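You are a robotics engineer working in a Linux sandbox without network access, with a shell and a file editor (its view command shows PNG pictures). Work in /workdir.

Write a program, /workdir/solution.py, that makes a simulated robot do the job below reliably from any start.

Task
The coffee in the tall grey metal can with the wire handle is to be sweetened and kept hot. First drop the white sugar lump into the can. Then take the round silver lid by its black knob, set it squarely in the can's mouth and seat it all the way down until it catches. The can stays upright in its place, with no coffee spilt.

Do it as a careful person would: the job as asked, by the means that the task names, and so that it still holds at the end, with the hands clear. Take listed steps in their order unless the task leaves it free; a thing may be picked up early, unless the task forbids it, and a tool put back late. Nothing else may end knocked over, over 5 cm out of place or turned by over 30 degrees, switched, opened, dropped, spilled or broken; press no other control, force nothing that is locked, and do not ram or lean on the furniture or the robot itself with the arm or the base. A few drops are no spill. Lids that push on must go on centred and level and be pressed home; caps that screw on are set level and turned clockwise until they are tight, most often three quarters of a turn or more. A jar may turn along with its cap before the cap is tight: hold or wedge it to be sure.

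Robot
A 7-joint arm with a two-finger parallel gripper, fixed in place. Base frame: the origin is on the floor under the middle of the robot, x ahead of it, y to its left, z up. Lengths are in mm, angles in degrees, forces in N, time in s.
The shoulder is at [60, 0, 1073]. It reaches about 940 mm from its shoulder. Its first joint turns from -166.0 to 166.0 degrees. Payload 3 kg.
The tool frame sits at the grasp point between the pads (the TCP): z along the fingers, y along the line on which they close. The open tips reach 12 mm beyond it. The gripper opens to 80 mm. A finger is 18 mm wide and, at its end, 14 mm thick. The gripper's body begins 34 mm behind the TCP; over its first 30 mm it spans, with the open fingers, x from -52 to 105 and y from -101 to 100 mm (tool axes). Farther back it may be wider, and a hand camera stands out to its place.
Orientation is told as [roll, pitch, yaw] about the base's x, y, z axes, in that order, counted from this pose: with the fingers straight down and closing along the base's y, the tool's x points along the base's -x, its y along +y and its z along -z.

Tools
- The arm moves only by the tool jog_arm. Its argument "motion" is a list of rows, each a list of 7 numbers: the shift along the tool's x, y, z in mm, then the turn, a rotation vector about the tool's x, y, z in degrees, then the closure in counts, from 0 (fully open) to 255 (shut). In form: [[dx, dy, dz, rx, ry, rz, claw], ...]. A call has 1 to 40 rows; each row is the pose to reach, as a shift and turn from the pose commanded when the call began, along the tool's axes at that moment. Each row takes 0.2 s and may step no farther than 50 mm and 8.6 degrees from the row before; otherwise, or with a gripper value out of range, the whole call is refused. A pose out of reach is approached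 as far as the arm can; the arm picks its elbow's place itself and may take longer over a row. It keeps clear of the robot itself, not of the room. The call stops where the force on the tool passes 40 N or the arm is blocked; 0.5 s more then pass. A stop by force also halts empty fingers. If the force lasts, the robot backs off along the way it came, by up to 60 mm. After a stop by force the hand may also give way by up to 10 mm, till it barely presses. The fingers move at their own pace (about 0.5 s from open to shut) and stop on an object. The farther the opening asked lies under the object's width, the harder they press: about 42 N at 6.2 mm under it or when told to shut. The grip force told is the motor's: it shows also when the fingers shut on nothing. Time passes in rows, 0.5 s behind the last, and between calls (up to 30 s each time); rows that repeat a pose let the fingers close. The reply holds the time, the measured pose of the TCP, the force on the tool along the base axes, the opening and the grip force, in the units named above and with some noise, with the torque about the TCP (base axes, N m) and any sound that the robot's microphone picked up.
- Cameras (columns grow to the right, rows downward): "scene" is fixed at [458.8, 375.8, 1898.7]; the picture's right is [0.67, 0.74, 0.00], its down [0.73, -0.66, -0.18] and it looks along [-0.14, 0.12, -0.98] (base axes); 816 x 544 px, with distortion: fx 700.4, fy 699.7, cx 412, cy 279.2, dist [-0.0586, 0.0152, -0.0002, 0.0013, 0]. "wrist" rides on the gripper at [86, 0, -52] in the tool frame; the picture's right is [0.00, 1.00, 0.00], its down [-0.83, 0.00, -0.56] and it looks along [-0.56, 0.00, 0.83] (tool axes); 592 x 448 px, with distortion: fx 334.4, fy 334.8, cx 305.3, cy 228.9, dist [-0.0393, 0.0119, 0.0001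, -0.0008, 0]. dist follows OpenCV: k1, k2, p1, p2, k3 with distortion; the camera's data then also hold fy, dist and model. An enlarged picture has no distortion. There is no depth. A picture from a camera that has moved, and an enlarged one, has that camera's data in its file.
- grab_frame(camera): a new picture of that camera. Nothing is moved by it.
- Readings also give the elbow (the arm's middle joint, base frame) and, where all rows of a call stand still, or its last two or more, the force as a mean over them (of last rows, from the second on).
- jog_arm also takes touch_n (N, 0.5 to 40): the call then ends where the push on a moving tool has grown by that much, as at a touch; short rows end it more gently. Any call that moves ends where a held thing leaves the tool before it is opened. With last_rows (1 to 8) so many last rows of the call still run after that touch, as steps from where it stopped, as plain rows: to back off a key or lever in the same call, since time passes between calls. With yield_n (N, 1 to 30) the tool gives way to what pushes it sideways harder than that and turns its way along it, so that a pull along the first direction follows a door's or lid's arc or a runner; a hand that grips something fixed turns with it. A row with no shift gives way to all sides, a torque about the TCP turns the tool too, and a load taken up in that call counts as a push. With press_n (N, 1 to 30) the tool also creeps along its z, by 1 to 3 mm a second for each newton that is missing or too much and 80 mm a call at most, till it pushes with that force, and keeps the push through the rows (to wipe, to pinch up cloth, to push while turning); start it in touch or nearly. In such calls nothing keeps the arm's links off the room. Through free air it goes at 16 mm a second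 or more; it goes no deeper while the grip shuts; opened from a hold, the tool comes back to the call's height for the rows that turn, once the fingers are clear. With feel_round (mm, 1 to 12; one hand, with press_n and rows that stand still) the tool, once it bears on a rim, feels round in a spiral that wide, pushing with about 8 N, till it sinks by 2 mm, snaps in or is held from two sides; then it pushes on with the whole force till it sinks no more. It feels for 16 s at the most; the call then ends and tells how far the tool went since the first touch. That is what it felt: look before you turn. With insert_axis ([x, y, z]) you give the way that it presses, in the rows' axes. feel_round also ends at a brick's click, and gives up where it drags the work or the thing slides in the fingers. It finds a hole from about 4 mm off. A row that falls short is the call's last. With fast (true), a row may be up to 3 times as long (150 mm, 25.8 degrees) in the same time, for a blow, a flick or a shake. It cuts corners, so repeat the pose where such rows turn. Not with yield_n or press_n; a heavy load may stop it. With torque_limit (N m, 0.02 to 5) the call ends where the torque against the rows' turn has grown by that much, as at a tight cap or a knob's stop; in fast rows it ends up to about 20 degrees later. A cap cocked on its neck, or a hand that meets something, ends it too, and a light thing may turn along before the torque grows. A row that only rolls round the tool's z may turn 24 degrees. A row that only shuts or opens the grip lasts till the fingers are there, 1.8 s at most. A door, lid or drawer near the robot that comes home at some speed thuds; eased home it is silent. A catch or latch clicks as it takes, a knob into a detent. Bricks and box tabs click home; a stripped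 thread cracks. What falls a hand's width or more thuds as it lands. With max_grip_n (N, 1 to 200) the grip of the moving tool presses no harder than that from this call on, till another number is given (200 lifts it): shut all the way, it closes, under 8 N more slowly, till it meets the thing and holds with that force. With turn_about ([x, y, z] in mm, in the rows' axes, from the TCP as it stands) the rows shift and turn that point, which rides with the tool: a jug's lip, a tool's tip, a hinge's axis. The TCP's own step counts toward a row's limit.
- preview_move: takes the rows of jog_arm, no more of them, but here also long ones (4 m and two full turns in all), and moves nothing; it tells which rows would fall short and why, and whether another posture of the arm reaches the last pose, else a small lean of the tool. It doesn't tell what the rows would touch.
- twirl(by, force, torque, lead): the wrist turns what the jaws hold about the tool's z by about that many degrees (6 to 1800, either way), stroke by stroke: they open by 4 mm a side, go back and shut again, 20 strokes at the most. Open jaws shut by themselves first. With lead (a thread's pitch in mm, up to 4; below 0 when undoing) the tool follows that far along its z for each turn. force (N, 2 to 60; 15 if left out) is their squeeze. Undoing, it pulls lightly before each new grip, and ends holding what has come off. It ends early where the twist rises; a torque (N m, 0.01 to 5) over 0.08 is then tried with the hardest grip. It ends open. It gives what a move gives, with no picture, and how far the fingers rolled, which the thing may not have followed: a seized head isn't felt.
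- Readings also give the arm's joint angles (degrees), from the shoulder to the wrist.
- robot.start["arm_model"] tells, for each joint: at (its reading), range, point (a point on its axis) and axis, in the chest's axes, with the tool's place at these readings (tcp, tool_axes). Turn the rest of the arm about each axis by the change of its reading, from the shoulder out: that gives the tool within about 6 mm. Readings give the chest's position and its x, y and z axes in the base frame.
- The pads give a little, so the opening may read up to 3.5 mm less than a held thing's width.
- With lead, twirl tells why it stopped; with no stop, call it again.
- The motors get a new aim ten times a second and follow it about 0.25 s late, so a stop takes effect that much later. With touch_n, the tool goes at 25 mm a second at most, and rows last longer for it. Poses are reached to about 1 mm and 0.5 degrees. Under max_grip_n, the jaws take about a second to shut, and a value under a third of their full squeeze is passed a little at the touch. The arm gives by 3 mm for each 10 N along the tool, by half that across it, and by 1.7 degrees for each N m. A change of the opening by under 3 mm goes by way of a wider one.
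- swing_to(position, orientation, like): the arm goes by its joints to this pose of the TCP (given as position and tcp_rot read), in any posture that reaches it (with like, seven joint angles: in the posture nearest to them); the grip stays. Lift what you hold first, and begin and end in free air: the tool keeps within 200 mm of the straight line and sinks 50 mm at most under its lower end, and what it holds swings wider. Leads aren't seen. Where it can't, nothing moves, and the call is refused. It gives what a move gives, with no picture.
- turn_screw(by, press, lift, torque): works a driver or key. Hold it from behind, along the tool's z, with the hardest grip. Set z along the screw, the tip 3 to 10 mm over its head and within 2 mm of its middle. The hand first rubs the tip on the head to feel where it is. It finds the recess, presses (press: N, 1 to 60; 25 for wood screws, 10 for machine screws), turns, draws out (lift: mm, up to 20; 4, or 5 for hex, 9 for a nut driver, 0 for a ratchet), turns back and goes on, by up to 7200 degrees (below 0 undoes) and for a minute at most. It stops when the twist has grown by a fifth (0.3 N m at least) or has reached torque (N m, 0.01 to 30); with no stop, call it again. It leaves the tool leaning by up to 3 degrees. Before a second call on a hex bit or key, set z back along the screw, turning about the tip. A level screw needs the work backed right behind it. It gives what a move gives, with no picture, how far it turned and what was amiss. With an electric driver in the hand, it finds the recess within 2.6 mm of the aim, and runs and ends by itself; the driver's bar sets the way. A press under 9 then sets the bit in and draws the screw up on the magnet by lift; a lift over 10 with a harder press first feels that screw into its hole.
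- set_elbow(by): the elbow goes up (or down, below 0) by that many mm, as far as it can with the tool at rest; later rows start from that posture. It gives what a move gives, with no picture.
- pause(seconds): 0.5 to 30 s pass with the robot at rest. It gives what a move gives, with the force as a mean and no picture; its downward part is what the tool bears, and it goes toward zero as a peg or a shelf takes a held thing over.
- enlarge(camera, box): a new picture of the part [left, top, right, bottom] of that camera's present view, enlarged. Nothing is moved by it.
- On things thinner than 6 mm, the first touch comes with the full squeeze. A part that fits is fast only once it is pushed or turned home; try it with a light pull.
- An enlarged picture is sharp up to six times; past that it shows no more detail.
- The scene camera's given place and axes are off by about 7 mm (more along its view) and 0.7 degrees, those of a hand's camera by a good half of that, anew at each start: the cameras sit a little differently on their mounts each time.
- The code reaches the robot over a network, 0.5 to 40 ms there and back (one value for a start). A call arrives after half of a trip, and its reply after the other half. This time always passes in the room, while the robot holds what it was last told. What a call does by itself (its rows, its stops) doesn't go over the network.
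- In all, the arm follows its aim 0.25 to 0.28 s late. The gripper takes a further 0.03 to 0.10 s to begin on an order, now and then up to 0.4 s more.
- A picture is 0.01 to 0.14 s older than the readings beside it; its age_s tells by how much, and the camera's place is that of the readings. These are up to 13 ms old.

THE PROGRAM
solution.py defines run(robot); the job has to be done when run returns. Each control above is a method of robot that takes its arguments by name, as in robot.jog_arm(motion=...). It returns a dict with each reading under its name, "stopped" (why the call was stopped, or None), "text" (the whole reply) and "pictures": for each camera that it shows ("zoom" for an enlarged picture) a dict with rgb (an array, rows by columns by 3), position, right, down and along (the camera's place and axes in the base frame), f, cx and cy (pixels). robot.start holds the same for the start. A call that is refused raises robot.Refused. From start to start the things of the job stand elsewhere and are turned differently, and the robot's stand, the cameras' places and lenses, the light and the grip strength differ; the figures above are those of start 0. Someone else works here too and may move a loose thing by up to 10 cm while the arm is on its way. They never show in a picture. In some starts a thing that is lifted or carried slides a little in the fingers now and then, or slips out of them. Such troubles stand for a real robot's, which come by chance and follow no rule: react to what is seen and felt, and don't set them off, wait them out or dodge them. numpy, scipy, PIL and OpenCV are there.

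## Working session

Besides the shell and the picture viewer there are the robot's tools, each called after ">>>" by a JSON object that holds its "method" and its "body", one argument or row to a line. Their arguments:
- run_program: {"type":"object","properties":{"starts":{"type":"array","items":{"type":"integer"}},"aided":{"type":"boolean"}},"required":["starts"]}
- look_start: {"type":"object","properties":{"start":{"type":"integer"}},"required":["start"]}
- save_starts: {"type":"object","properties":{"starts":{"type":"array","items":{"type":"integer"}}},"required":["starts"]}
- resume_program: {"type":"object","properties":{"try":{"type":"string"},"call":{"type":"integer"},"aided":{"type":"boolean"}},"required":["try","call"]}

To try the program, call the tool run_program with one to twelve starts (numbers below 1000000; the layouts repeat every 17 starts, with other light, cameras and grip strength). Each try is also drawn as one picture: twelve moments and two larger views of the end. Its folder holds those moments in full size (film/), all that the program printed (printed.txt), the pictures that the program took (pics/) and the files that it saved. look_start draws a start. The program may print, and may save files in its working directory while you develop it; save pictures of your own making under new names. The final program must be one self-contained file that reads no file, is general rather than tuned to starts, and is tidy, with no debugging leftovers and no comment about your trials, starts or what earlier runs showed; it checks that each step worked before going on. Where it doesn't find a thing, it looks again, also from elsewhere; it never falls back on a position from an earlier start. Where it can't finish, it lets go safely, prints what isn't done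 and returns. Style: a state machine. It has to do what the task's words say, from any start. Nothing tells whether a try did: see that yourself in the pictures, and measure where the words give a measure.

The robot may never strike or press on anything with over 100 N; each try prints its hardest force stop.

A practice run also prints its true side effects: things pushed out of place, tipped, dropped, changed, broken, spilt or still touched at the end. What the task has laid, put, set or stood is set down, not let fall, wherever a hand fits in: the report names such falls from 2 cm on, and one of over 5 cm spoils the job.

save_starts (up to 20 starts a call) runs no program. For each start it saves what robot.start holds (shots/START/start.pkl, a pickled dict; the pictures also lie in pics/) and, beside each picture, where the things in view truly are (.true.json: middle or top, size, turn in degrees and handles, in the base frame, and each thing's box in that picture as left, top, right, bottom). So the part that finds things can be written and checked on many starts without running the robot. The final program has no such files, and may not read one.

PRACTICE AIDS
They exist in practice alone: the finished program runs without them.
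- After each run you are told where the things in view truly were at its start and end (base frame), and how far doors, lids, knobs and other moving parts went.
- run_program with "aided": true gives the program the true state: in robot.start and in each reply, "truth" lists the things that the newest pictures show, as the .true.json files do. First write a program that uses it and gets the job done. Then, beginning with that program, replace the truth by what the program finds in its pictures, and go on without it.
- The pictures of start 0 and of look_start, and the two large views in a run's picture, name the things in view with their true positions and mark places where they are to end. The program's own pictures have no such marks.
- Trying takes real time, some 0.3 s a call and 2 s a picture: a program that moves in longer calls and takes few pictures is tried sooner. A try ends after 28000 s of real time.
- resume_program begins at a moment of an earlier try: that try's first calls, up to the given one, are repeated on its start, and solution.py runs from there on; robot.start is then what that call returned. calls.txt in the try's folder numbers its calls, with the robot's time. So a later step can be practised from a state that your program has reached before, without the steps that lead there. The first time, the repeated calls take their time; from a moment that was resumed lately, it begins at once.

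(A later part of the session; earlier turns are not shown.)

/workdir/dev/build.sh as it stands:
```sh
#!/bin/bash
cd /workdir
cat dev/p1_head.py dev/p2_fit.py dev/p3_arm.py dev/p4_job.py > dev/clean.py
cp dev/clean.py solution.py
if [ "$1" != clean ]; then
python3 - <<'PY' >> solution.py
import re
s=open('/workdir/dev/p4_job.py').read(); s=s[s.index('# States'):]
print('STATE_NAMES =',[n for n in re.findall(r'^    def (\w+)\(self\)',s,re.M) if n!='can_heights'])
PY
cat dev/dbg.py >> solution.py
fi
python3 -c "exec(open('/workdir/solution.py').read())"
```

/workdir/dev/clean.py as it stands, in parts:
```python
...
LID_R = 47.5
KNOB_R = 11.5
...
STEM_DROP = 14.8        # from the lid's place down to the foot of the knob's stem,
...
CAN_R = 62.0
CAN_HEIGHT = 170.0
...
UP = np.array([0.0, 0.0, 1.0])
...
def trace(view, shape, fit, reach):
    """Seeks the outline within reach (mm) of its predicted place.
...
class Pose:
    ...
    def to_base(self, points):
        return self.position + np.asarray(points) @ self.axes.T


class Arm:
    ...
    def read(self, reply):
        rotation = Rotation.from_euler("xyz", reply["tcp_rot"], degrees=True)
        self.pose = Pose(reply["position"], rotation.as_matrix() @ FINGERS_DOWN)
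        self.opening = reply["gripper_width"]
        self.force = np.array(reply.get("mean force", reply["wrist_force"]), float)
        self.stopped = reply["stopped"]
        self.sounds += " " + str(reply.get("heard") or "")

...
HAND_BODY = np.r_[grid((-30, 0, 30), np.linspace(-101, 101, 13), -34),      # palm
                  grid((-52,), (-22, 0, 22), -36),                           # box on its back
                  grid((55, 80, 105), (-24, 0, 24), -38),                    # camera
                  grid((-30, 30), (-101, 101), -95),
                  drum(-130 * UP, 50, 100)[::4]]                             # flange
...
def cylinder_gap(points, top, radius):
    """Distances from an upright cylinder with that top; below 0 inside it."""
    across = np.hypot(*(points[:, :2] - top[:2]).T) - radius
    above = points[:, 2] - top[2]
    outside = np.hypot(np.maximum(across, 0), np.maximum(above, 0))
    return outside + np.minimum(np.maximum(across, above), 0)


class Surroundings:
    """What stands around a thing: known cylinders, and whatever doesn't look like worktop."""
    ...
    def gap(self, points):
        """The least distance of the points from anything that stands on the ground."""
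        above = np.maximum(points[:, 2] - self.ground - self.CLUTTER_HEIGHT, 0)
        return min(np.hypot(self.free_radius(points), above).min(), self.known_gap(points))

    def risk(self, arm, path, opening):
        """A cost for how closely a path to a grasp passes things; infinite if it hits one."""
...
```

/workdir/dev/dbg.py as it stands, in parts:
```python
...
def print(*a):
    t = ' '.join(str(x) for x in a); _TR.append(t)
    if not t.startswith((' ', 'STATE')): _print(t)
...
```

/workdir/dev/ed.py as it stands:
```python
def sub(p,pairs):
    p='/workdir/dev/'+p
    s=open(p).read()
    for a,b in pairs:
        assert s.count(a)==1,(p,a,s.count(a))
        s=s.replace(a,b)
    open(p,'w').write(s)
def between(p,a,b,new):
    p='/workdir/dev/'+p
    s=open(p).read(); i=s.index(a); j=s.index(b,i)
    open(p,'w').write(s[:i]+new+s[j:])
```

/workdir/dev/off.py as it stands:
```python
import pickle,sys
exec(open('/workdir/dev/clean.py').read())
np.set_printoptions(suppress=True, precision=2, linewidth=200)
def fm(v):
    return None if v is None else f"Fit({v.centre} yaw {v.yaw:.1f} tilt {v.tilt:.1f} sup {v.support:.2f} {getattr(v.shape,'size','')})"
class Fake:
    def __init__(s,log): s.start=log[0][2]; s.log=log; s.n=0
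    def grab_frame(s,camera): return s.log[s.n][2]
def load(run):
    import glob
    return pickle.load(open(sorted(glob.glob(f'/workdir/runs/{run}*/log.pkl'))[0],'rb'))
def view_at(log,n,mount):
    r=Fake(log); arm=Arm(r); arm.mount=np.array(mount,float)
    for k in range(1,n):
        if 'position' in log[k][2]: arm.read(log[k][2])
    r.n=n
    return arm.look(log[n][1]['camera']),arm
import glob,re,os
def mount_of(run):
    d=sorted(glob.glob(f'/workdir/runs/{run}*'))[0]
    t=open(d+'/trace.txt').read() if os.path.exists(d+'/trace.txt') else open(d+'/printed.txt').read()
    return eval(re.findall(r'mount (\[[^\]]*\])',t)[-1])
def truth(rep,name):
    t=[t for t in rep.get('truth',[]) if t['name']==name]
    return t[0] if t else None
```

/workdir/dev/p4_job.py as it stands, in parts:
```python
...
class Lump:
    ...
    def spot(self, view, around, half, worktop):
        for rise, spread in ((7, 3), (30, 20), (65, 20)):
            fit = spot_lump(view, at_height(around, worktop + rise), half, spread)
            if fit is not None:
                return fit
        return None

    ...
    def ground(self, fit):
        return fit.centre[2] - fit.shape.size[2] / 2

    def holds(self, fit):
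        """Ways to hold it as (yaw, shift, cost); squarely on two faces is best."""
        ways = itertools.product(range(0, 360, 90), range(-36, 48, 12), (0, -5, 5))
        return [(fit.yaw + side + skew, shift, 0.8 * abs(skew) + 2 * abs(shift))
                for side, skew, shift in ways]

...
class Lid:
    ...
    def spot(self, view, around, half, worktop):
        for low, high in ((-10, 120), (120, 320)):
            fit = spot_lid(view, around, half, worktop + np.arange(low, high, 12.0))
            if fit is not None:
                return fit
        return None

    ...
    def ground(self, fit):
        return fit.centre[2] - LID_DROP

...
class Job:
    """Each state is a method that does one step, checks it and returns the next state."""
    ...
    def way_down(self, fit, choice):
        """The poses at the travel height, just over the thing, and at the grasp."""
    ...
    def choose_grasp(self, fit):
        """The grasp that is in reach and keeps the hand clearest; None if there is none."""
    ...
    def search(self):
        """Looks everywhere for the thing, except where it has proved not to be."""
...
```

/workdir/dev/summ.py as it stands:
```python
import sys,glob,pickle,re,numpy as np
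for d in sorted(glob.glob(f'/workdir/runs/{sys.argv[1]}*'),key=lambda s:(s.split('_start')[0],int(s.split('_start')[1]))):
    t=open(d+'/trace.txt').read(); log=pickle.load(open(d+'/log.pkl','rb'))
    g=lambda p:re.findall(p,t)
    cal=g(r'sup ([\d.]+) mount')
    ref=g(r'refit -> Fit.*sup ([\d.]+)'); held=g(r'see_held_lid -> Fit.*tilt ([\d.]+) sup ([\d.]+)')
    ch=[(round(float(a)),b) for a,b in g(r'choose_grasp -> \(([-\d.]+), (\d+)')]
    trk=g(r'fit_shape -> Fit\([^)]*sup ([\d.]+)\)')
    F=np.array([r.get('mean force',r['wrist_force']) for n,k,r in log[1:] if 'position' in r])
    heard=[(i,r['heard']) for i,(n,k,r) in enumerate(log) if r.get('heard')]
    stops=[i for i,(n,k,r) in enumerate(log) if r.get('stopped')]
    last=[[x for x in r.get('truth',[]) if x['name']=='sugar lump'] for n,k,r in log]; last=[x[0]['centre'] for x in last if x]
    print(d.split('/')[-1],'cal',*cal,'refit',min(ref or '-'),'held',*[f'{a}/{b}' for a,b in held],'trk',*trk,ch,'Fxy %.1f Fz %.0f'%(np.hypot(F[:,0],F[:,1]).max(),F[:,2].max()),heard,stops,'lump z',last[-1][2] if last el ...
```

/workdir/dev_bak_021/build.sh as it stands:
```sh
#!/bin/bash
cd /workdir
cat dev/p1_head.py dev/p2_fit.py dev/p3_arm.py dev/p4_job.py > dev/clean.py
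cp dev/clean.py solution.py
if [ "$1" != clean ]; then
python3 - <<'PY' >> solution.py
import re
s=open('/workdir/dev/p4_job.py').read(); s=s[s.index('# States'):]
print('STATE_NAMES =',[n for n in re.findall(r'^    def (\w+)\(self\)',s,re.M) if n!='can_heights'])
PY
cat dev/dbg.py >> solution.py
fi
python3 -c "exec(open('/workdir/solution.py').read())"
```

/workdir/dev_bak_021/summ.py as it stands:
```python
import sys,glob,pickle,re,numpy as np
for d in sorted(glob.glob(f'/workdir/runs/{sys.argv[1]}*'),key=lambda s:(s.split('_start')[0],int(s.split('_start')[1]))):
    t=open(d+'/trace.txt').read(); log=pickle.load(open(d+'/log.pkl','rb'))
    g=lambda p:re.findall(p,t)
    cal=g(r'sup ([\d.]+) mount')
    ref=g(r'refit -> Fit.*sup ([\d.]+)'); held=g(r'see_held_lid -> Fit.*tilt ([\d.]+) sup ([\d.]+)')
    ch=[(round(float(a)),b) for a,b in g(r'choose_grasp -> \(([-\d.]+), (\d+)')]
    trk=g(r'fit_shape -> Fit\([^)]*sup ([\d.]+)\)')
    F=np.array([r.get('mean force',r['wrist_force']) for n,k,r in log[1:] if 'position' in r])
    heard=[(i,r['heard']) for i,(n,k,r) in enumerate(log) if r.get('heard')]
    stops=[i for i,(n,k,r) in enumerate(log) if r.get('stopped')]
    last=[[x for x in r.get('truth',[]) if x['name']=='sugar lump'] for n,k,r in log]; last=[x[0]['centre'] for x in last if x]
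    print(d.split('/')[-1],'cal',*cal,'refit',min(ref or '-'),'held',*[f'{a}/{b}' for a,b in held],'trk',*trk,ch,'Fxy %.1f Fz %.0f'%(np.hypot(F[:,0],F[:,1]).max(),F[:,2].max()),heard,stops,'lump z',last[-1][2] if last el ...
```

```bash
cd /workdir && python3 - <<'PY'
import sys; sys.path.insert(0,'dev')
from ed import sub
sub('p4_job.py',[
("""        \"\"\"Ways to hold it as (yaw, shift, cost); squarely on two faces is best.\"\"\"
        ways = itertools.product(range(0, 360, 90), range(-36, 48, 12), (0, -5, 5))
        return [(fit.yaw + side + skew, shift, 0.8 * abs(skew) + 2 * abs(shift))
""","""        \"\"\"Ways to hold it as (yaw, shift, cost); far askew, the pads get only its edges.\"\"\"
        skews = (0, -6, 6, -12, 12, -24, 24, -36, 36)
        ways = itertools.product(range(0, 360, 90), skews, (0, -5, 5))
        return [(fit.yaw + side + skew, shift, skew ** 2 / 9 + 2 * abs(shift))
"""),
])
PY
dev/build.sh
cat > dev/t17.py <<'PY'
exec(open('/workdir/dev/off.py').read())
seen={}
for d in sorted(sum((glob.glob(f'/workdir/runs/{p}*') for p in ('017','022','024','028','036','037')),[])):
    run=d.split('/')[-1]; lay=int(run.split('start')[1])%17
    if not os.path.exists(d+'/log.pkl') or seen.get(lay,0)>=(4 if lay in(4,10) else 1): continue
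    seen[lay]=seen.get(lay,0)+1
    t=open(d+'/trace.txt').read(); log=pickle.load(open(d+'/log.pkl','rb'))
    n=int(re.search(r"STATE look_down sugar.*?#(\d+) grab_frame",t,re.S)[1]); v,arm=view_at(log,n,eval(re.findall(r'mount (\[[^\]]*\])',t)[-1]))
    j=Job(Fake(log)); j.arm=arm; j.overview=v
    m=re.search(r"STATE reach sugar lump worktop (\S+) can \[([^\]]*)\]",t); j.worktop=float(m[1]); j.can=np.array(m[2].split(),float)
    j.places[j.lid]=np.array(re.findall(r"spot_lid -> Fit\(\[([^\]]*)\]",t[:m.start()])[-1].split(),float)
    p=np.array(re.findall(r"spot_lump -> Fit\(\[([^\]]*)\]",t[:m.start()])[-1].split(),float)
    fit=j.spot(v,p,170); c=j.choose_grasp(fit); lid=j.places[j.lid]
    cyl=[(j.can,CAN_R+2),(j.can-CAN_HEIGHT*UP,CAN_R+28),(lid-STEM_DROP*UP,LID_R),(lid+6*UP,KNOB_R)]
    near=Surroundings(v,fit.centre,18,j.lump.ground(fit),cyl); path=j.way_down(fit,c); body=path[-1].to_base(HAND_BODY)
    print(lay,run,'skew',round((c.yaw-fit.yaw+45)%90-45),'pitch',c.pitch,'shift',c.shift,'risk',round(near.risk(arm,path,34)),'gaps can/base/lid/knob',[round(cylinder_gap(body,*k).min()) for k in cyl],'any',round(near.gap(body)))
PY
python3 dev/t17.py | sort -n
```

```text
0 022_start0 skew 0 pitch 0 shift 0 risk 1 gaps can/base/lid/knob [133, 107, 64, 88] any 22
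1 022_start1 skew 0 pitch 0 shift 0 risk 2 gaps can/base/lid/knob [74, 48, 44, 60] any 22
2 024_start1005 skew 0 pitch 0 shift 0 risk 1 gaps can/base/lid/knob [153, 127, 38, 29] any 22
3 017_start20 skew 0 pitch 0 shift 0 risk 1 gaps can/base/lid/knob [86, 60, 53, 73] any 22
4 017_start21 skew 6 pitch 0 shift 0 risk 21 gaps can/base/lid/knob [33, 7, 43, 22] any 7
4 022_start4 skew 6 pitch 0 shift 0 risk 23 gaps can/base/lid/knob [33, 7, 43, 23] any 7
4 024_start1007 skew 6 pitch 0 shift 0 risk 25 gaps can/base/lid/knob [32, 6, 43, 22] any 6
4 037_start4 skew 6 pitch 0 shift 0 risk 27 gaps can/base/lid/knob [32, 6, 43, 22] any 6
5 017_start22 skew 0 pitch 0 shift 0 risk 2 gaps can/base/lid/knob [73, 47, 74, 101] any 22
6 017_start23 skew 0 pitch 6 shift 0 risk 2 gaps can/base/lid/knob [138, 112, 32, 13] any 13
7 017_start24 skew 0 pitch 0 shift 0 risk 0 gaps can/base/lid/knob [157, 131, 39, 27] any 22
8 017_start25 skew 0 pitch 0 shift 0 risk 1 gaps can/base/lid/knob [142, 116, 41, 22] any 22
9 017_start26 skew 0 pitch 0 shift 0 risk 1 gaps can/base/lid/knob [121, 95, 39, 34] any 22
10 017_start27 skew -12 pitch 6 shift 0 risk 10 gaps can/base/lid/knob [36, 10, 32, 11] any 10
10 022_start10 skew -12 pitch 6 shift 0 risk 13 gaps can/base/lid/knob [35, 9, 33, 12] any 9
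11 017_start28 skew 0 pitch 0 shift 0 risk 3 gaps can/base/lid/knob [40, 14, 38, 33] any 14
12 017_start29 skew 0 pitch 0 shift 0 risk 1 gaps can/base/lid/knob [181, 155, 39, 37] any 23
13 017_start30 skew 0 pitch 0 shift 0 risk 2 gaps can/base/lid/knob [155, 129, 40, 26] any 22
14 017_start31 skew 0 pitch 0 shift 0 risk 0 gaps can/base/lid/knob [135, 109, 39, 19] any 19
15 024_start1001 skew 0 pitch 0 shift 0 risk 2 gaps can/base/lid/knob [47, 21, 54, 74] any 21
16 024_start1002 skew 0 pitch 0 shift 0 risk 3 gaps can/base/lid/knob [39, 13, 38, 27] any 13
```

>>> {"method": "run_program", "body": {
  "starts": [50001,4,21,1007,10,27],
  "aided": true
}}

```text
start 50001: the program ran to its end; ended at 94 s after 50 calls; force stops 0; side effects: none; picture: runs/039_start50001/film.png
truly, at the start (base frame, mm): sugar lump middle [458.0, 631.0, 857.0], turned 97.0 degrees; milk can middle [523.0, 441.0, 997.0], turned -135.0 degrees
truly, at the end (base frame, mm): milk can middle [523.0, 441.0, 997.0], turned -135.0 degrees; milk can lid middle [523.0, 441.0, 1098.0], turned -145.0 degrees; milk can bail middle [590.0, 374.0, 1048.0], turned to -100.0 degrees (shut -100.0, open 0.0); medium ring knob middle [519.0, 264.0, 876.0], turned to 0.0 degrees (shut 0.0, open 170.0)
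truly, parts that move: milk can bail turns from -100 (shut) to 0 (open) degrees: -100 at the start, -100 to -100 on the way, -100 at the end; medium ring knob turns from 0 (shut) to 170 (open) degrees: 0 at the start, 0 to 0 on the way, 0 at the end; large ring knob turns from 0 (shut) to 170 (open) degrees: 0 at the start, 0 to 0 on the way, 0 at the end; wok ring knob turns from 0 (shut) to 170 (open) degrees: 0 at the start, 0 to 0 on the way, 0 at the end; flask pump slides from 0 (shut) to 22 (open) mm: -0 at the start, -0 to -0 on the way, -0 at the end; lighter button slides from 0 (shut) to 4 (open) mm: -0 at the start, -0 to -0 on the way, -0 at the end; crockery cupboard right drawer slides from 0 (shut) to 359 (open) mm: 0 at the start, 0 to 0 on the way, 0 at the end
Done: the sugar is in the coffee and the lid has caught.
survey measure_can look_down reach grasp carry drop_lump sweeten_done look_down reach grasp carry align_lid press_lid release_lid withdraw

start 4: the program ran to its end; ended at 94 s after 48 calls; force stops 0; side effects: none; picture: runs/039_start4/film.png
truly, at the start (base frame, mm): sugar lump middle [458.0, 631.0, 857.0], turned 97.0 degrees; milk can middle [523.0, 441.0, 997.0], turned -135.0 degrees
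truly, at the end (base frame, mm): milk can middle [523.0, 441.0, 997.0], turned -135.0 degrees; milk can lid middle [523.0, 441.0, 1098.0], turned -151.0 degrees; milk can bail middle [590.0, 374.0, 1048.0], turned to -100.0 degrees (shut -100.0, open 0.0); medium ring knob middle [519.0, 264.0, 876.0], turned to 0.0 degrees (shut 0.0, open 170.0)
truly, parts that move: milk can bail turns from -100 (shut) to 0 (open) degrees: -100 at the start, -100 to -100 on the way, -100 at the end; medium ring knob turns from 0 (shut) to 170 (open) degrees: 0 at the start, 0 to 0 on the way, 0 at the end; large ring knob turns from 0 (shut) to 170 (open) degrees: 0 at the start, 0 to 0 on the way, 0 at the end; wok ring knob turns from 0 (shut) to 170 (open) degrees: 0 at the start, 0 to 0 on the way, 0 at the end; simmer ring knob turns from 0 (shut) to 170 (open) degrees: 0 at the start, 0 to 0 on the way, 0 at the end; flask pump slides from 0 (shut) to 22 (open) mm: -0 at the start, -0 to -0 on the way, -0 at the end; lighter button slides from 0 (shut) to 4 (open) mm: -0 at the start, -0 to -0 on the way, -0 at the end; crockery cupboard right drawer slides from 0 (shut) to 359 (open) mm: 0 at the start, 0 to 0 on the way, 0 at the end
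Done: the sugar is in the coffee and the lid has caught.
survey measure_can look_down reach grasp carry drop_lump sweeten_done look_down reach grasp carry align_lid press_lid release_lid withdraw

start 21: the program ran to its end; ended at 95 s after 50 calls; force stops 0; side effects: none; picture: runs/039_start21/film.png
truly, at the start (base frame, mm): sugar lump middle [458.0, 631.0, 857.0], turned 97.0 degrees; milk can middle [523.0, 441.0, 997.0], turned -135.0 degrees
truly, at the end (base frame, mm): milk can middle [523.0, 441.0, 997.0], turned -135.0 degrees; milk can lid middle [523.0, 441.0, 1098.0], turned -153.0 degrees; milk can bail middle [590.0, 374.0, 1048.0], turned to -100.0 degrees (shut -100.0, open 0.0); medium ring knob middle [519.0, 264.0, 876.0], turned to 0.0 degrees (shut 0.0, open 170.0)
truly, parts that move: milk can bail turns from -100 (shut) to 0 (open) degrees: -100 at the start, -100 to -100 on the way, -100 at the end; medium ring knob turns from 0 (shut) to 170 (open) degrees: 0 at the start, 0 to 0 on the way, 0 at the end; large ring knob turns from 0 (shut) to 170 (open) degrees: 0 at the start, 0 to 0 on the way, 0 at the end; wok ring knob turns from 0 (shut) to 170 (open) degrees: 0 at the start, 0 to 0 on the way, 0 at the end; simmer ring knob turns from 0 (shut) to 170 (open) degrees: 0 at the start, 0 to 0 on the way, 0 at the end; lighter button slides from 0 (shut) to 4 (open) mm: -0 at the start, -0 to -0 on the way, -0 at the end; crockery cupboard right drawer slides from 0 (shut) to 359 (open) mm: 0 at the start, 0 to 0 on the way, 0 at the end
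Done: the sugar is in the coffee and the lid has caught.
survey measure_can look_down reach grasp carry drop_lump sweeten_done look_down reach grasp carry align_lid press_lid release_lid withdraw

start 1007: the program ran to its end; ended at 95 s after 51 calls; force stops 0; side effects: none; picture: runs/039_start1007/film.png
truly, at the start (base frame, mm): sugar lump middle [458.0, 631.0, 857.0], turned 97.0 degrees; milk can middle [523.0, 441.0, 997.0], turned -135.0 degrees
truly, at the end (base frame, mm): milk can middle [523.0, 441.0, 997.0], turned -135.0 degrees; milk can lid middle [523.0, 441.0, 1098.0], turned -151.0 degrees; milk can bail middle [590.0, 374.0, 1048.0], turned to -100.0 degrees (shut -100.0, open 0.0); medium ring knob middle [519.0, 264.0, 876.0], turned to 0.0 degrees (shut 0.0, open 170.0)
truly, parts that move: milk can bail turns from -100 (shut) to 0 (open) degrees: -100 at the start, -100 to -100 on the way, -100 at the end; medium ring knob turns from 0 (shut) to 170 (open) degrees: 0 at the start, 0 to 0 on the way, 0 at the end; large ring knob turns from 0 (shut) to 170 (open) degrees: 0 at the start, 0 to 0 on the way, 0 at the end; wok ring knob turns from 0 (shut) to 170 (open) degrees: 0 at the start, 0 to 0 on the way, 0 at the end; simmer ring knob turns from 0 (shut) to 170 (open) degrees: 0 at the start, 0 to 0 on the way, 0 at the end; flask pump slides from 0 (shut) to 22 (open) mm: -0 at the start, -0 to -0 on the way, -0 at the end; lighter button slides from 0 (shut) to 4 (open) mm: -0 at the start, -0 to -0 on the way, -0 at the end; crockery cupboard right drawer slides from 0 (shut) to 359 (open) mm: 0 at the start, 0 to 0 on the way, 0 at the end
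Done: the sugar is in the coffee and the lid has caught.
survey measure_can look_down reach grasp carry drop_lump sweeten_done look_down reach grasp carry align_lid press_lid release_lid withdraw

start 10: the program ran to its end; ended at 95 s after 51 calls; force stops 0; side effects: none; picture: runs/039_start10/film.png
truly, at the start (base frame, mm): sugar lump middle [419.0, 544.0, 857.0], turned 74.0 degrees; milk can middle [488.0, 406.0, 997.0], turned -135.0 degrees; milk can bail middle [555.0, 339.0, 1048.0], turned to -100.0 degrees (shut -100.0, open 0.0)
truly, at the end (base frame, mm): milk can middle [488.0, 406.0, 997.0], turned -135.0 degrees; milk can lid middle [488.0, 406.0, 1098.0], turned -150.0 degrees; milk can bail middle [555.0, 339.0, 1048.0], turned to -100.0 degrees (shut -100.0, open 0.0); medium ring knob middle [484.0, 229.0, 876.0], turned to 0.0 degrees (shut 0.0, open 170.0)
truly, parts that move: milk can bail turns from -100 (shut) to 0 (open) degrees: -100 at the start, -100 to -100 on the way, -100 at the end; medium ring knob turns from 0 (shut) to 170 (open) degrees: 0 at the start, 0 to 0 on the way, 0 at the end; large ring knob turns from 0 (shut) to 170 (open) degrees: 0 at the start, 0 to 0 on the way, 0 at the end; wok ring knob turns from 0 (shut) to 170 (open) degrees: 0 at the start, 0 to 0 on the way, 0 at the end; simmer ring knob turns from 0 (shut) to 170 (open) degrees: 0 at the start, 0 to 0 on the way, 0 at the end; lighter button slides from 0 (shut) to 4 (open) mm: -0 at the start, -0 to -0 on the way, -0 at the end; crockery cupboard right drawer slides from 0 (shut) to 359 (open) mm: 0 at the start, 0 to 0 on the way, 0 at the end
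Done: the sugar is in the coffee and the lid has caught.
survey measure_can look_down reach grasp carry drop_lump sweeten_done look_down reach grasp carry align_lid press_lid release_lid withdraw

start 27: the program ran to its end; ended at 97 s after 52 calls; force stops 0; side effects: none; picture: runs/039_start27/film.png
truly, at the start (base frame, mm): sugar lump middle [419.0, 544.0, 857.0], turned 74.0 degrees; milk can middle [488.0, 406.0, 997.0], turned -135.0 degrees; milk can bail middle [555.0, 339.0, 1048.0], turned to -100.0 degrees (shut -100.0, open 0.0)
truly, at the end (base frame, mm): milk can middle [488.0, 406.0, 997.0], turned -135.0 degrees; milk can lid middle [488.0, 406.0, 1098.0], turned -152.0 degrees; milk can bail middle [555.0, 339.0, 1048.0], turned to -100.0 degrees (shut -100.0, open 0.0); medium ring knob middle [484.0, 229.0, 876.0], turned to 0.0 degrees (shut 0.0, open 170.0)
truly, parts that move: milk can bail turns from -100 (shut) to 0 (open) degrees: -100 at the start, -100 to -100 on the way, -100 at the end; medium ring knob turns from 0 (shut) to 170 (open) degrees: 0 at the start, 0 to 0 on the way, 0 at the end; large ring knob turns from 0 (shut) to 170 (open) degrees: 0 at the start, 0 to 0 on the way, 0 at the end; wok ring knob turns from 0 (shut) to 170 (open) degrees: 0 at the start, 0 to 0 on the way, 0 at the end; simmer ring knob turns from 0 (shut) to 170 (open) degrees: 0 at the start, 0 to 0 on the way, 0 at the end; lighter button slides from 0 (shut) to 4 (open) mm: -0 at the start, -0 to -0 on the way, -0 at the end; flask pump slides from 0 (shut) to 22 (open) mm: -0 at the start, -0 to -0 on the way, -0 at the end; crockery cupboard right drawer slides from 0 (shut) to 359 (open) mm: 0 at the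 start, 0 to 0 on the way, 0 at the end
Done: the sugar is in the coffee and the lid has caught.
survey measure_can look_down reach grasp carry drop_lump sweeten_done look_down reach grasp carry align_lid press_lid release_lid withdraw
```

```bash
cd /workdir && dev/build.sh clean; for d in runs/039_*; do echo $d $(grep -m1 choose_grasp $d/trace.txt | sed 's/.*Choice//') $(grep -m1 "'max_grip_n': 15" $d/trace.txt | grep -o "w=.*" | cut -c1-16); done; python3 dev/summ.py 039 | sed 's/.*Fxy/Fxy/'
```

```text
runs/039_start10 (yaw=-27.75495191281953, pitch=6, shift=0) w=17.6 g=14.5
runs/039_start1007 (yaw=12.184850188935602, pitch=0, shift=0) w=17.8 g=15.9
runs/039_start21 (yaw=12.924694380792133, pitch=0, shift=0) w=17.4 g=14.9
runs/039_start27 (yaw=-28.42444693491941, pitch=6, shift=0) w=17.4 g=14.1
runs/039_start4 (yaw=11.552874032858686, pitch=0, shift=0) w=17.5 g=12.8
runs/039_start50001 (yaw=12.428529643548984, pitch=0, shift=0) w=17.5 g=13.0
Fxy 2.4 Fz 17 [(42, 'snap')] [41] lump z 925.0
Fxy 3.2 Fz 17 [(45, 'snap')] [44] lump z 925.0
Fxy 6.1 Fz 17 [(44, 'snap')] [43] lump z 925.0
Fxy 2.0 Fz 17 [(46, 'snap')] [45] lump z 925.0
Fxy 1.5 Fz 18 [(45, 'snap')] [44] lump z 925.0
Fxy 2.3 Fz 17 [(44, 'snap')] [43] lump z 925.0
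```

```bash
cd /workdir && cmp solution.py dev/clean.py && cp solution.py dev/final_040.py && awk 'length>100' solution.py; grep -n "truth\|open(\|pickle\|_TR\|import" solution.py
```

```text
7:import itertools
8:import math
9:from collections import Counter, namedtuple
11:import cv2
12:import numpy as np
13:from scipy import ndimage
14:from scipy.optimize import least_squares
15:from scipy.spatial.transform import Rotation
```

>>> {"method": "run_program", "body": {
  "starts": [60010,60011,60012,60013,60014,60015,60016,60017,60018,60019,60020,60021]
}}

```text
start 60010: the program ran to its end; ended at 95 s after 51 calls; force stops 0; side effects: none; picture: runs/040_start60010/film.png
truly, at the start (base frame, mm): sugar lump middle [238.0, 582.0, 857.0], turned -140.0 degrees; milk can middle [523.0, 512.0, 997.0], turned -135.0 degrees; milk can bail middle [590.0, 445.0, 1048.0], turned to -100.0 degrees (shut -100.0, open 0.0)
truly, at the end (base frame, mm): milk can middle [523.0, 512.0, 997.0], turned -135.0 degrees; milk can lid middle [523.0, 512.0, 1098.0], turned -147.0 degrees; milk can bail middle [590.0, 445.0, 1048.0], turned to -100.0 degrees (shut -100.0, open 0.0); medium ring knob middle [519.0, 335.0, 876.0], turned to 0.0 degrees (shut 0.0, open 170.0)
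truly, parts that move: milk can bail turns from -100 (shut) to 0 (open) degrees: -100 at the start, -100 to -100 on the way, -100 at the end; medium ring knob turns from 0 (shut) to 170 (open) degrees: 0 at the start, 0 to 0 on the way, 0 at the end; large ring knob turns from 0 (shut) to 170 (open) degrees: 0 at the start, 0 to 0 on the way, 0 at the end; wok ring knob turns from 0 (shut) to 170 (open) degrees: 0 at the start, 0 to 0 on the way, 0 at the end; simmer ring knob turns from 0 (shut) to 170 (open) degrees: 0 at the start, 0 to 0 on the way, 0 at the end; lighter button slides from 0 (shut) to 4 (open) mm: -0 at the start, -0 to -0 on the way, -0 at the end; crockery cupboard right drawer slides from 0 (shut) to 359 (open) mm: 0 at the start, 0 to 0 on the way, 0 at the end; pot cupboard left door turns from 0 (shut) to 100 (open) degrees: 0 at the start, 0 to 0 on the way, 0 at the end
Done: the sugar is in the coffee and the lid has caught.

start 60011: the program ran to its end; ended at 95 s after 49 calls; force stops 0; side effects: none; picture: runs/040_start60011/film.png
truly, at the start (base frame, mm): sugar lump middle [262.0, 503.0, 857.0], turned 101.0 degrees; milk can middle [453.0, 512.0, 997.0], turned -135.0 degrees
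truly, at the end (base frame, mm): milk can middle [453.0, 512.0, 997.0], turned -135.0 degrees; milk can lid middle [453.0, 512.0, 1098.0], turned -157.0 degrees; milk can bail middle [520.0, 445.0, 1048.0], turned to -100.0 degrees (shut -100.0, open 0.0); medium ring knob middle [448.0, 335.0, 876.0], turned to 0.0 degrees (shut 0.0, open 170.0)
truly, parts that move: milk can bail turns from -100 (shut) to 0 (open) degrees: -100 at the start, -100 to -100 on the way, -100 at the end; medium ring knob turns from 0 (shut) to 170 (open) degrees: 0 at the start, 0 to 0 on the way, 0 at the end; large ring knob turns from 0 (shut) to 170 (open) degrees: 0 at the start, 0 to 0 on the way, 0 at the end; wok ring knob turns from 0 (shut) to 170 (open) degrees: 0 at the start, 0 to 0 on the way, 0 at the end; lighter button slides from 0 (shut) to 4 (open) mm: -0 at the start, -0 to -0 on the way, -0 at the end; simmer ring knob turns from 0 (shut) to 170 (open) degrees: 0 at the start, 0 to 0 on the way, 0 at the end; crockery cupboard right drawer slides from 0 (shut) to 359 (open) mm: 0 at the start, 0 to 0 on the way, 0 at the end
Done: the sugar is in the coffee and the lid has caught.

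start 60012: the program ran to its end; ended at 97 s after 50 calls; force stops 0; side effects: none; picture: runs/040_start60012/film.png
truly, at the start (base frame, mm): sugar lump middle [175.0, 669.0, 857.0], turned 148.0 degrees; milk can middle [453.0, 512.0, 997.0], turned -135.0 degrees; milk can bail middle [520.0, 445.0, 1048.0], turned to -100.0 degrees (shut -100.0, open 0.0)
truly, at the end (base frame, mm): milk can middle [451.0, 513.0, 997.0], turned -135.0 degrees; milk can lid middle [451.0, 513.0, 1098.0], turned -157.0 degrees; milk can bail middle [518.0, 446.0, 1048.0], turned to -100.0 degrees (shut -100.0, open 0.0); medium ring knob middle [448.0, 335.0, 876.0], turned to 0.0 degrees (shut 0.0, open 170.0)
truly, parts that move: milk can bail turns from -100 (shut) to 0 (open) degrees: -100 at the start, -100 to -100 on the way, -100 at the end; medium ring knob turns from 0 (shut) to 170 (open) degrees: 0 at the start, 0 to 0 on the way, 0 at the end; large ring knob turns from 0 (shut) to 170 (open) degrees: 0 at the start, 0 to 0 on the way, 0 at the end; wok ring knob turns from 0 (shut) to 170 (open) degrees: 0 at the start, 0 to 0 on the way, 0 at the end; lighter button slides from 0 (shut) to 4 (open) mm: -0 at the start, -0 to -0 on the way, -0 at the end; flask pump slides from 0 (shut) to 22 (open) mm: -0 at the start, -0 to -0 on the way, -0 at the end; crockery cupboard right drawer slides from 0 (shut) to 359 (open) mm: 0 at the start, 0 to 0 on the way, 0 at the end
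Done: the sugar is in the coffee and the lid has caught.

start 60013: the program ran to its end; ended at 97 s after 51 calls; force stops 0; side effects: none; picture: runs/040_start60013/film.png
truly, at the start (base frame, mm): sugar lump middle [276.0, 564.0, 857.0], turned 84.0 degrees; milk can middle [523.0, 512.0, 997.0], turned -135.0 degrees
truly, at the end (base frame, mm): milk can middle [523.0, 512.0, 997.0], turned -135.0 degrees; milk can lid middle [523.0, 512.0, 1098.0], turned -147.0 degrees; milk can bail middle [590.0, 445.0, 1048.0], turned to -100.0 degrees (shut -100.0, open 0.0); medium ring knob middle [519.0, 335.0, 876.0], turned to 0.0 degrees (shut 0.0, open 170.0)
truly, parts that move: milk can bail turns from -100 (shut) to 0 (open) degrees: -100 at the start, -100 to -100 on the way, -100 at the end; medium ring knob turns from 0 (shut) to 170 (open) degrees: 0 at the start, 0 to 0 on the way, 0 at the end; large ring knob turns from 0 (shut) to 170 (open) degrees: 0 at the start, 0 to 0 on the way, 0 at the end; wok ring knob turns from 0 (shut) to 170 (open) degrees: 0 at the start, 0 to 0 on the way, 0 at the end; lighter button slides from 0 (shut) to 4 (open) mm: -0 at the start, -0 to -0 on the way, -0 at the end; crockery cupboard right drawer slides from 0 (shut) to 359 (open) mm: 0 at the start, 0 to 0 on the way, 0 at the end; flask pump slides from 0 (shut) to 22 (open) mm: -0 at the start, -0 to -0 on the way, -0 at the end
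Done: the sugar is in the coffee and the lid has caught.

start 60014: the program ran to its end; ended at 90 s after 47 calls; force stops 0; side effects: none; picture: runs/040_start60014/film.png
truly, at the start (base frame, mm): sugar lump middle [458.0, 631.0, 857.0], turned 97.0 degrees; milk can middle [523.0, 441.0, 997.0], turned -135.0 degrees
truly, at the end (base frame, mm): milk can middle [523.0, 441.0, 997.0], turned -135.0 degrees; milk can lid middle [523.0, 441.0, 1098.0], turned -152.0 degrees; milk can bail middle [590.0, 374.0, 1048.0], turned to -100.0 degrees (shut -100.0, open 0.0); medium ring knob middle [519.0, 264.0, 876.0], turned to 0.0 degrees (shut 0.0, open 170.0)
truly, parts that move: milk can bail turns from -100 (shut) to 0 (open) degrees: -100 at the start, -100 to -100 on the way, -100 at the end; medium ring knob turns from 0 (shut) to 170 (open) degrees: 0 at the start, 0 to 0 on the way, 0 at the end; large ring knob turns from 0 (shut) to 170 (open) degrees: 0 at the start, 0 to 0 on the way, 0 at the end; wok ring knob turns from 0 (shut) to 170 (open) degrees: 0 at the start, 0 to 0 on the way, 0 at the end; flask pump slides from 0 (shut) to 22 (open) mm: -0 at the start, -0 to -0 on the way, -0 at the end; lighter button slides from 0 (shut) to 4 (open) mm: -0 at the start, -0 to -0 on the way, -0 at the end; press ram slides from 0 (shut) to 93 (open) mm: 0 at the start, 0 to 0 on the way, 0 at the end; crockery cupboard right drawer slides from 0 (shut) to 359 (open) mm: 0 at the start, 0 to 0 on the way, 0 at the end
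Done: the sugar is in the coffee and the lid has caught.

start 60015: the program ran to its end; ended at 92 s after 48 calls; force stops 0; side effects: none; picture: runs/040_start60015/film.png
truly, at the start (base frame, mm): sugar lump middle [314.0, 506.0, 857.0], turned -140.0 degrees; milk can middle [523.0, 512.0, 997.0], turned -135.0 degrees
truly, at the end (base frame, mm): milk can middle [523.0, 512.0, 997.0], turned -135.0 degrees; milk can lid middle [523.0, 512.0, 1098.0], turned -147.0 degrees; milk can bail middle [590.0, 445.0, 1048.0], turned to -100.0 degrees (shut -100.0, open 0.0); medium ring knob middle [519.0, 335.0, 876.0], turned to 0.0 degrees (shut 0.0, open 170.0)
truly, parts that move: milk can bail turns from -100 (shut) to 0 (open) degrees: -100 at the start, -100 to -100 on the way, -100 at the end; medium ring knob turns from 0 (shut) to 170 (open) degrees: 0 at the start, 0 to 0 on the way, 0 at the end; large ring knob turns from 0 (shut) to 170 (open) degrees: 0 at the start, 0 to 0 on the way, 0 at the end; wok ring knob turns from 0 (shut) to 170 (open) degrees: 0 at the start, 0 to 0 on the way, 0 at the end; lighter button slides from 0 (shut) to 4 (open) mm: -0 at the start, -0 to -0 on the way, -0 at the end; pot cupboard left door turns from 0 (shut) to 100 (open) degrees: 0 at the start, 0 to 0 on the way, 0 at the end; flask pump slides from 0 (shut) to 22 (open) mm: -0 at the start, -0 to -0 on the way, -0 at the end; crockery cupboard right drawer slides from 0 (shut) to 359 (open) mm: 0 at the start, 0 to 0 on the way, 0 at the end
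Done: the sugar is in the coffee and the lid has caught.

start 60016: the program ran to its end; ended at 99 s after 52 calls; force stops 0; side effects: none; picture: runs/040_start60016/film.png
truly, at the start (base frame, mm): sugar lump middle [405.0, 735.0, 857.0], turned 85.0 degrees; milk can middle [559.0, 477.0, 997.0], turned -135.0 degrees
truly, at the end (base frame, mm): milk can middle [558.0, 476.0, 997.0], turned -135.0 degrees; milk can lid middle [558.0, 476.0, 1098.0], turned -152.0 degrees; milk can bail middle [625.0, 409.0, 1048.0], turned to -100.0 degrees (shut -100.0, open 0.0)
truly, parts that move: milk can bail turns from -100 (shut) to 0 (open) degrees: -100 at the start, -100 to -100 on the way, -100 at the end; medium ring knob turns from 0 (shut) to 170 (open) degrees: 0 at the start, 0 to 0 on the way, 0 at the end; large ring knob turns from 0 (shut) to 170 (open) degrees: 0 at the start, 0 to 0 on the way, 0 at the end; wok ring knob turns from 0 (shut) to 170 (open) degrees: 0 at the start, 0 to 0 on the way, 0 at the end; lighter button slides from 0 (shut) to 4 (open) mm: -0 at the start, -0 to -0 on the way, -0 at the end; flask pump slides from 0 (shut) to 22 (open) mm: -0 at the start, -0 to -0 on the way, -0 at the end; press ram slides from 0 (shut) to 93 (open) mm: 0 at the start, 0 to 0 on the way, 0 at the end; crockery cupboard right drawer slides from 0 (shut) to 359 (open) mm: 0 at the start, 0 to 0 on the way, 0 at the end
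Done: the sugar is in the coffee and the lid has caught.

start 60017: the program ran to its end; ended at 95 s after 47 calls; force stops 0; side effects: none; picture: runs/040_start60017/film.png
truly, at the start (base frame, mm): sugar lump middle [187.0, 607.0, 857.0], turned -7.0 degrees; milk can middle [488.0, 477.0, 997.0], turned -135.0 degrees
truly, at the end (base frame, mm): milk can middle [488.0, 477.0, 997.0], turned -135.0 degrees; milk can lid middle [488.0, 477.0, 1098.0], turned -162.0 degrees; milk can bail middle [555.0, 410.0, 1048.0], turned to -100.0 degrees (shut -100.0, open 0.0); medium ring knob middle [484.0, 299.0, 876.0], turned to 0.0 degrees (shut 0.0, open 170.0)
truly, parts that move: milk can bail turns from -100 (shut) to 0 (open) degrees: -100 at the start, -100 to -100 on the way, -100 at the end; medium ring knob turns from 0 (shut) to 170 (open) degrees: 0 at the start, 0 to 0 on the way, 0 at the end; large ring knob turns from 0 (shut) to 170 (open) degrees: 0 at the start, 0 to 0 on the way, 0 at the end; wok ring knob turns from 0 (shut) to 170 (open) degrees: 0 at the start, 0 to 0 on the way, 0 at the end; simmer ring knob turns from 0 (shut) to 170 (open) degrees: 0 at the start, 0 to 0 on the way, 0 at the end; lighter button slides from 0 (shut) to 4 (open) mm: -0 at the start, -0 to -0 on the way, -0 at the end; crockery cupboard right drawer slides from 0 (shut) to 359 (open) mm: 0 at the start, 0 to 0 on the way, 0 at the end
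Done: the sugar is in the coffee and the lid has caught.

start 60018: the program ran to its end; ended at 96 s after 50 calls; force stops 0; side effects: none; picture: runs/040_start60018/film.png
truly, at the start (base frame, mm): sugar lump middle [331.0, 734.0, 857.0], turned 175.0 degrees; milk can middle [488.0, 477.0, 997.0], turned -135.0 degrees; milk can bail middle [555.0, 410.0, 1048.0], turned to -100.0 degrees (shut -100.0, open 0.0)
truly, at the end (base frame, mm): milk can middle [488.0, 476.0, 997.0], turned -135.0 degrees; milk can lid middle [488.0, 476.0, 1098.0], turned -162.0 degrees; milk can bail middle [555.0, 409.0, 1048.0], turned to -100.0 degrees (shut -100.0, open 0.0); medium ring knob middle [484.0, 299.0, 876.0], turned to 0.0 degrees (shut 0.0, open 170.0)
truly, parts that move: milk can bail turns from -100 (shut) to 0 (open) degrees: -100 at the start, -100 to -100 on the way, -100 at the end; medium ring knob turns from 0 (shut) to 170 (open) degrees: 0 at the start, 0 to 0 on the way, 0 at the end; large ring knob turns from 0 (shut) to 170 (open) degrees: 0 at the start, 0 to 0 on the way, 0 at the end; wok ring knob turns from 0 (shut) to 170 (open) degrees: 0 at the start, 0 to 0 on the way, 0 at the end; simmer ring knob turns from 0 (shut) to 170 (open) degrees: 0 at the start, 0 to 0 on the way, 0 at the end; lighter button slides from 0 (shut) to 4 (open) mm: -0 at the start, -0 to -0 on the way, -0 at the end; crockery cupboard right drawer slides from 0 (shut) to 359 (open) mm: 0 at the start, 0 to 0 on the way, 0 at the end
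Done: the sugar is in the coffee and the lid has caught.

start 60019: the program ran to its end; ended at 97 s after 50 calls; force stops 0; side effects: none; picture: runs/040_start60019/film.png
truly, at the start (base frame, mm): sugar lump middle [543.0, 246.0, 857.0], turned -35.0 degrees; milk can middle [682.0, -8.0, 997.0], turned 180.0 degrees
truly, at the end (base frame, mm): milk can middle [682.0, -8.0, 997.0], turned 180.0 degrees; milk can lid middle [682.0, -8.0, 1098.0], turned 149.0 degrees; milk can bail middle [682.0, -103.0, 1048.0], turned to -100.0 degrees (shut -100.0, open 0.0); medium ring knob middle [554.0, -131.0, 876.0], turned to 0.0 degrees (shut 0.0, open 170.0)
truly, parts that move: milk can bail turns from -100 (shut) to 0 (open) degrees: -100 at the start, -100 to -100 on the way, -100 at the end; medium ring knob turns from 0 (shut) to 170 (open) degrees: 0 at the start, 0 to 0 on the way, 0 at the end; large ring knob turns from 0 (shut) to 170 (open) degrees: 0 at the start, 0 to 0 on the way, 0 at the end; wok ring knob turns from 0 (shut) to 170 (open) degrees: 0 at the start, 0 to 0 on the way, 0 at the end; lighter button slides from 0 (shut) to 4 (open) mm: -0 at the start, -0 to -0 on the way, -0 at the end; simmer ring knob turns from 0 (shut) to 170 (open) degrees: 0 at the start, 0 to 0 on the way, 0 at the end; crockery cupboard right drawer slides from 0 (shut) to 359 (open) mm: 0 at the start, 0 to 0 on the way, 0 at the end
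Done: the sugar is in the coffee and the lid has caught.

start 60020: the program ran to its end; ended at 97 s after 50 calls; force stops 0; side effects: none; picture: runs/040_start60020/film.png
truly, at the start (base frame, mm): sugar lump middle [419.0, 544.0, 857.0], turned 74.0 degrees; milk can middle [488.0, 406.0, 997.0], turned -135.0 degrees
truly, at the end (base frame, mm): milk can middle [488.0, 406.0, 997.0], turned -135.0 degrees; milk can lid middle [488.0, 406.0, 1098.0], turned -147.0 degrees; milk can bail middle [555.0, 339.0, 1048.0], turned to -100.0 degrees (shut -100.0, open 0.0); medium ring knob middle [484.0, 229.0, 876.0], turned to 0.0 degrees (shut 0.0, open 170.0)
truly, parts that move: milk can bail turns from -100 (shut) to 0 (open) degrees: -100 at the start, -100 to -100 on the way, -100 at the end; medium ring knob turns from 0 (shut) to 170 (open) degrees: 0 at the start, 0 to 0 on the way, 0 at the end; large ring knob turns from 0 (shut) to 170 (open) degrees: 0 at the start, 0 to 0 on the way, 0 at the end; wok ring knob turns from 0 (shut) to 170 (open) degrees: 0 at the start, 0 to 0 on the way, 0 at the end; lighter button slides from 0 (shut) to 4 (open) mm: -0 at the start, -0 to -0 on the way, -0 at the end; flask pump slides from 0 (shut) to 22 (open) mm: -0 at the start, -0 to -0 on the way, -0 at the end; crockery cupboard right drawer slides from 0 (shut) to 359 (open) mm: 0 at the start, 0 to 0 on the way, 0 at the end
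Done: the sugar is in the coffee and the lid has caught.

start 60021: the program ran to its end; ended at 93 s after 49 calls; force stops 0; side effects: none; picture: runs/040_start60021/film.png
truly, at the start (base frame, mm): sugar lump middle [347.0, 480.0, 857.0], turned -151.0 degrees; milk can middle [523.0, 441.0, 997.0], turned -135.0 degrees; milk can bail middle [590.0, 374.0, 1048.0], turned to -100.0 degrees (shut -100.0, open 0.0)
truly, at the end (base frame, mm): milk can middle [523.0, 441.0, 997.0], turned -135.0 degrees; milk can lid middle [523.0, 441.0, 1098.0], turned -151.0 degrees; milk can bail middle [590.0, 374.0, 1048.0], turned to -100.0 degrees (shut -100.0, open 0.0); medium ring knob middle [519.0, 264.0, 876.0], turned to 0.0 degrees (shut 0.0, open 170.0)
truly, parts that move: milk can bail turns from -100 (shut) to 0 (open) degrees: -100 at the start, -100 to -100 on the way, -100 at the end; medium ring knob turns from 0 (shut) to 170 (open) degrees: 0 at the start, 0 to 0 on the way, 0 at the end; large ring knob turns from 0 (shut) to 170 (open) degrees: 0 at the start, 0 to 0 on the way, 0 at the end; wok ring knob turns from 0 (shut) to 170 (open) degrees: 0 at the start, 0 to 0 on the way, 0 at the end; simmer ring knob turns from 0 (shut) to 170 (open) degrees: 0 at the start, 0 to 0 on the way, 0 at the end; lighter button slides from 0 (shut) to 4 (open) mm: -0 at the start, -0 to -0 on the way, -0 at the end; flask pump slides from 0 (shut) to 22 (open) mm: -0 at the start, -0 to -0 on the way, -0 at the end; press ram slides from 0 (shut) to 93 (open) mm: 0 at the start, 0 to 0 on the way, 0 at the end
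Done: the sugar is in the coffee and the lid has caught.
```

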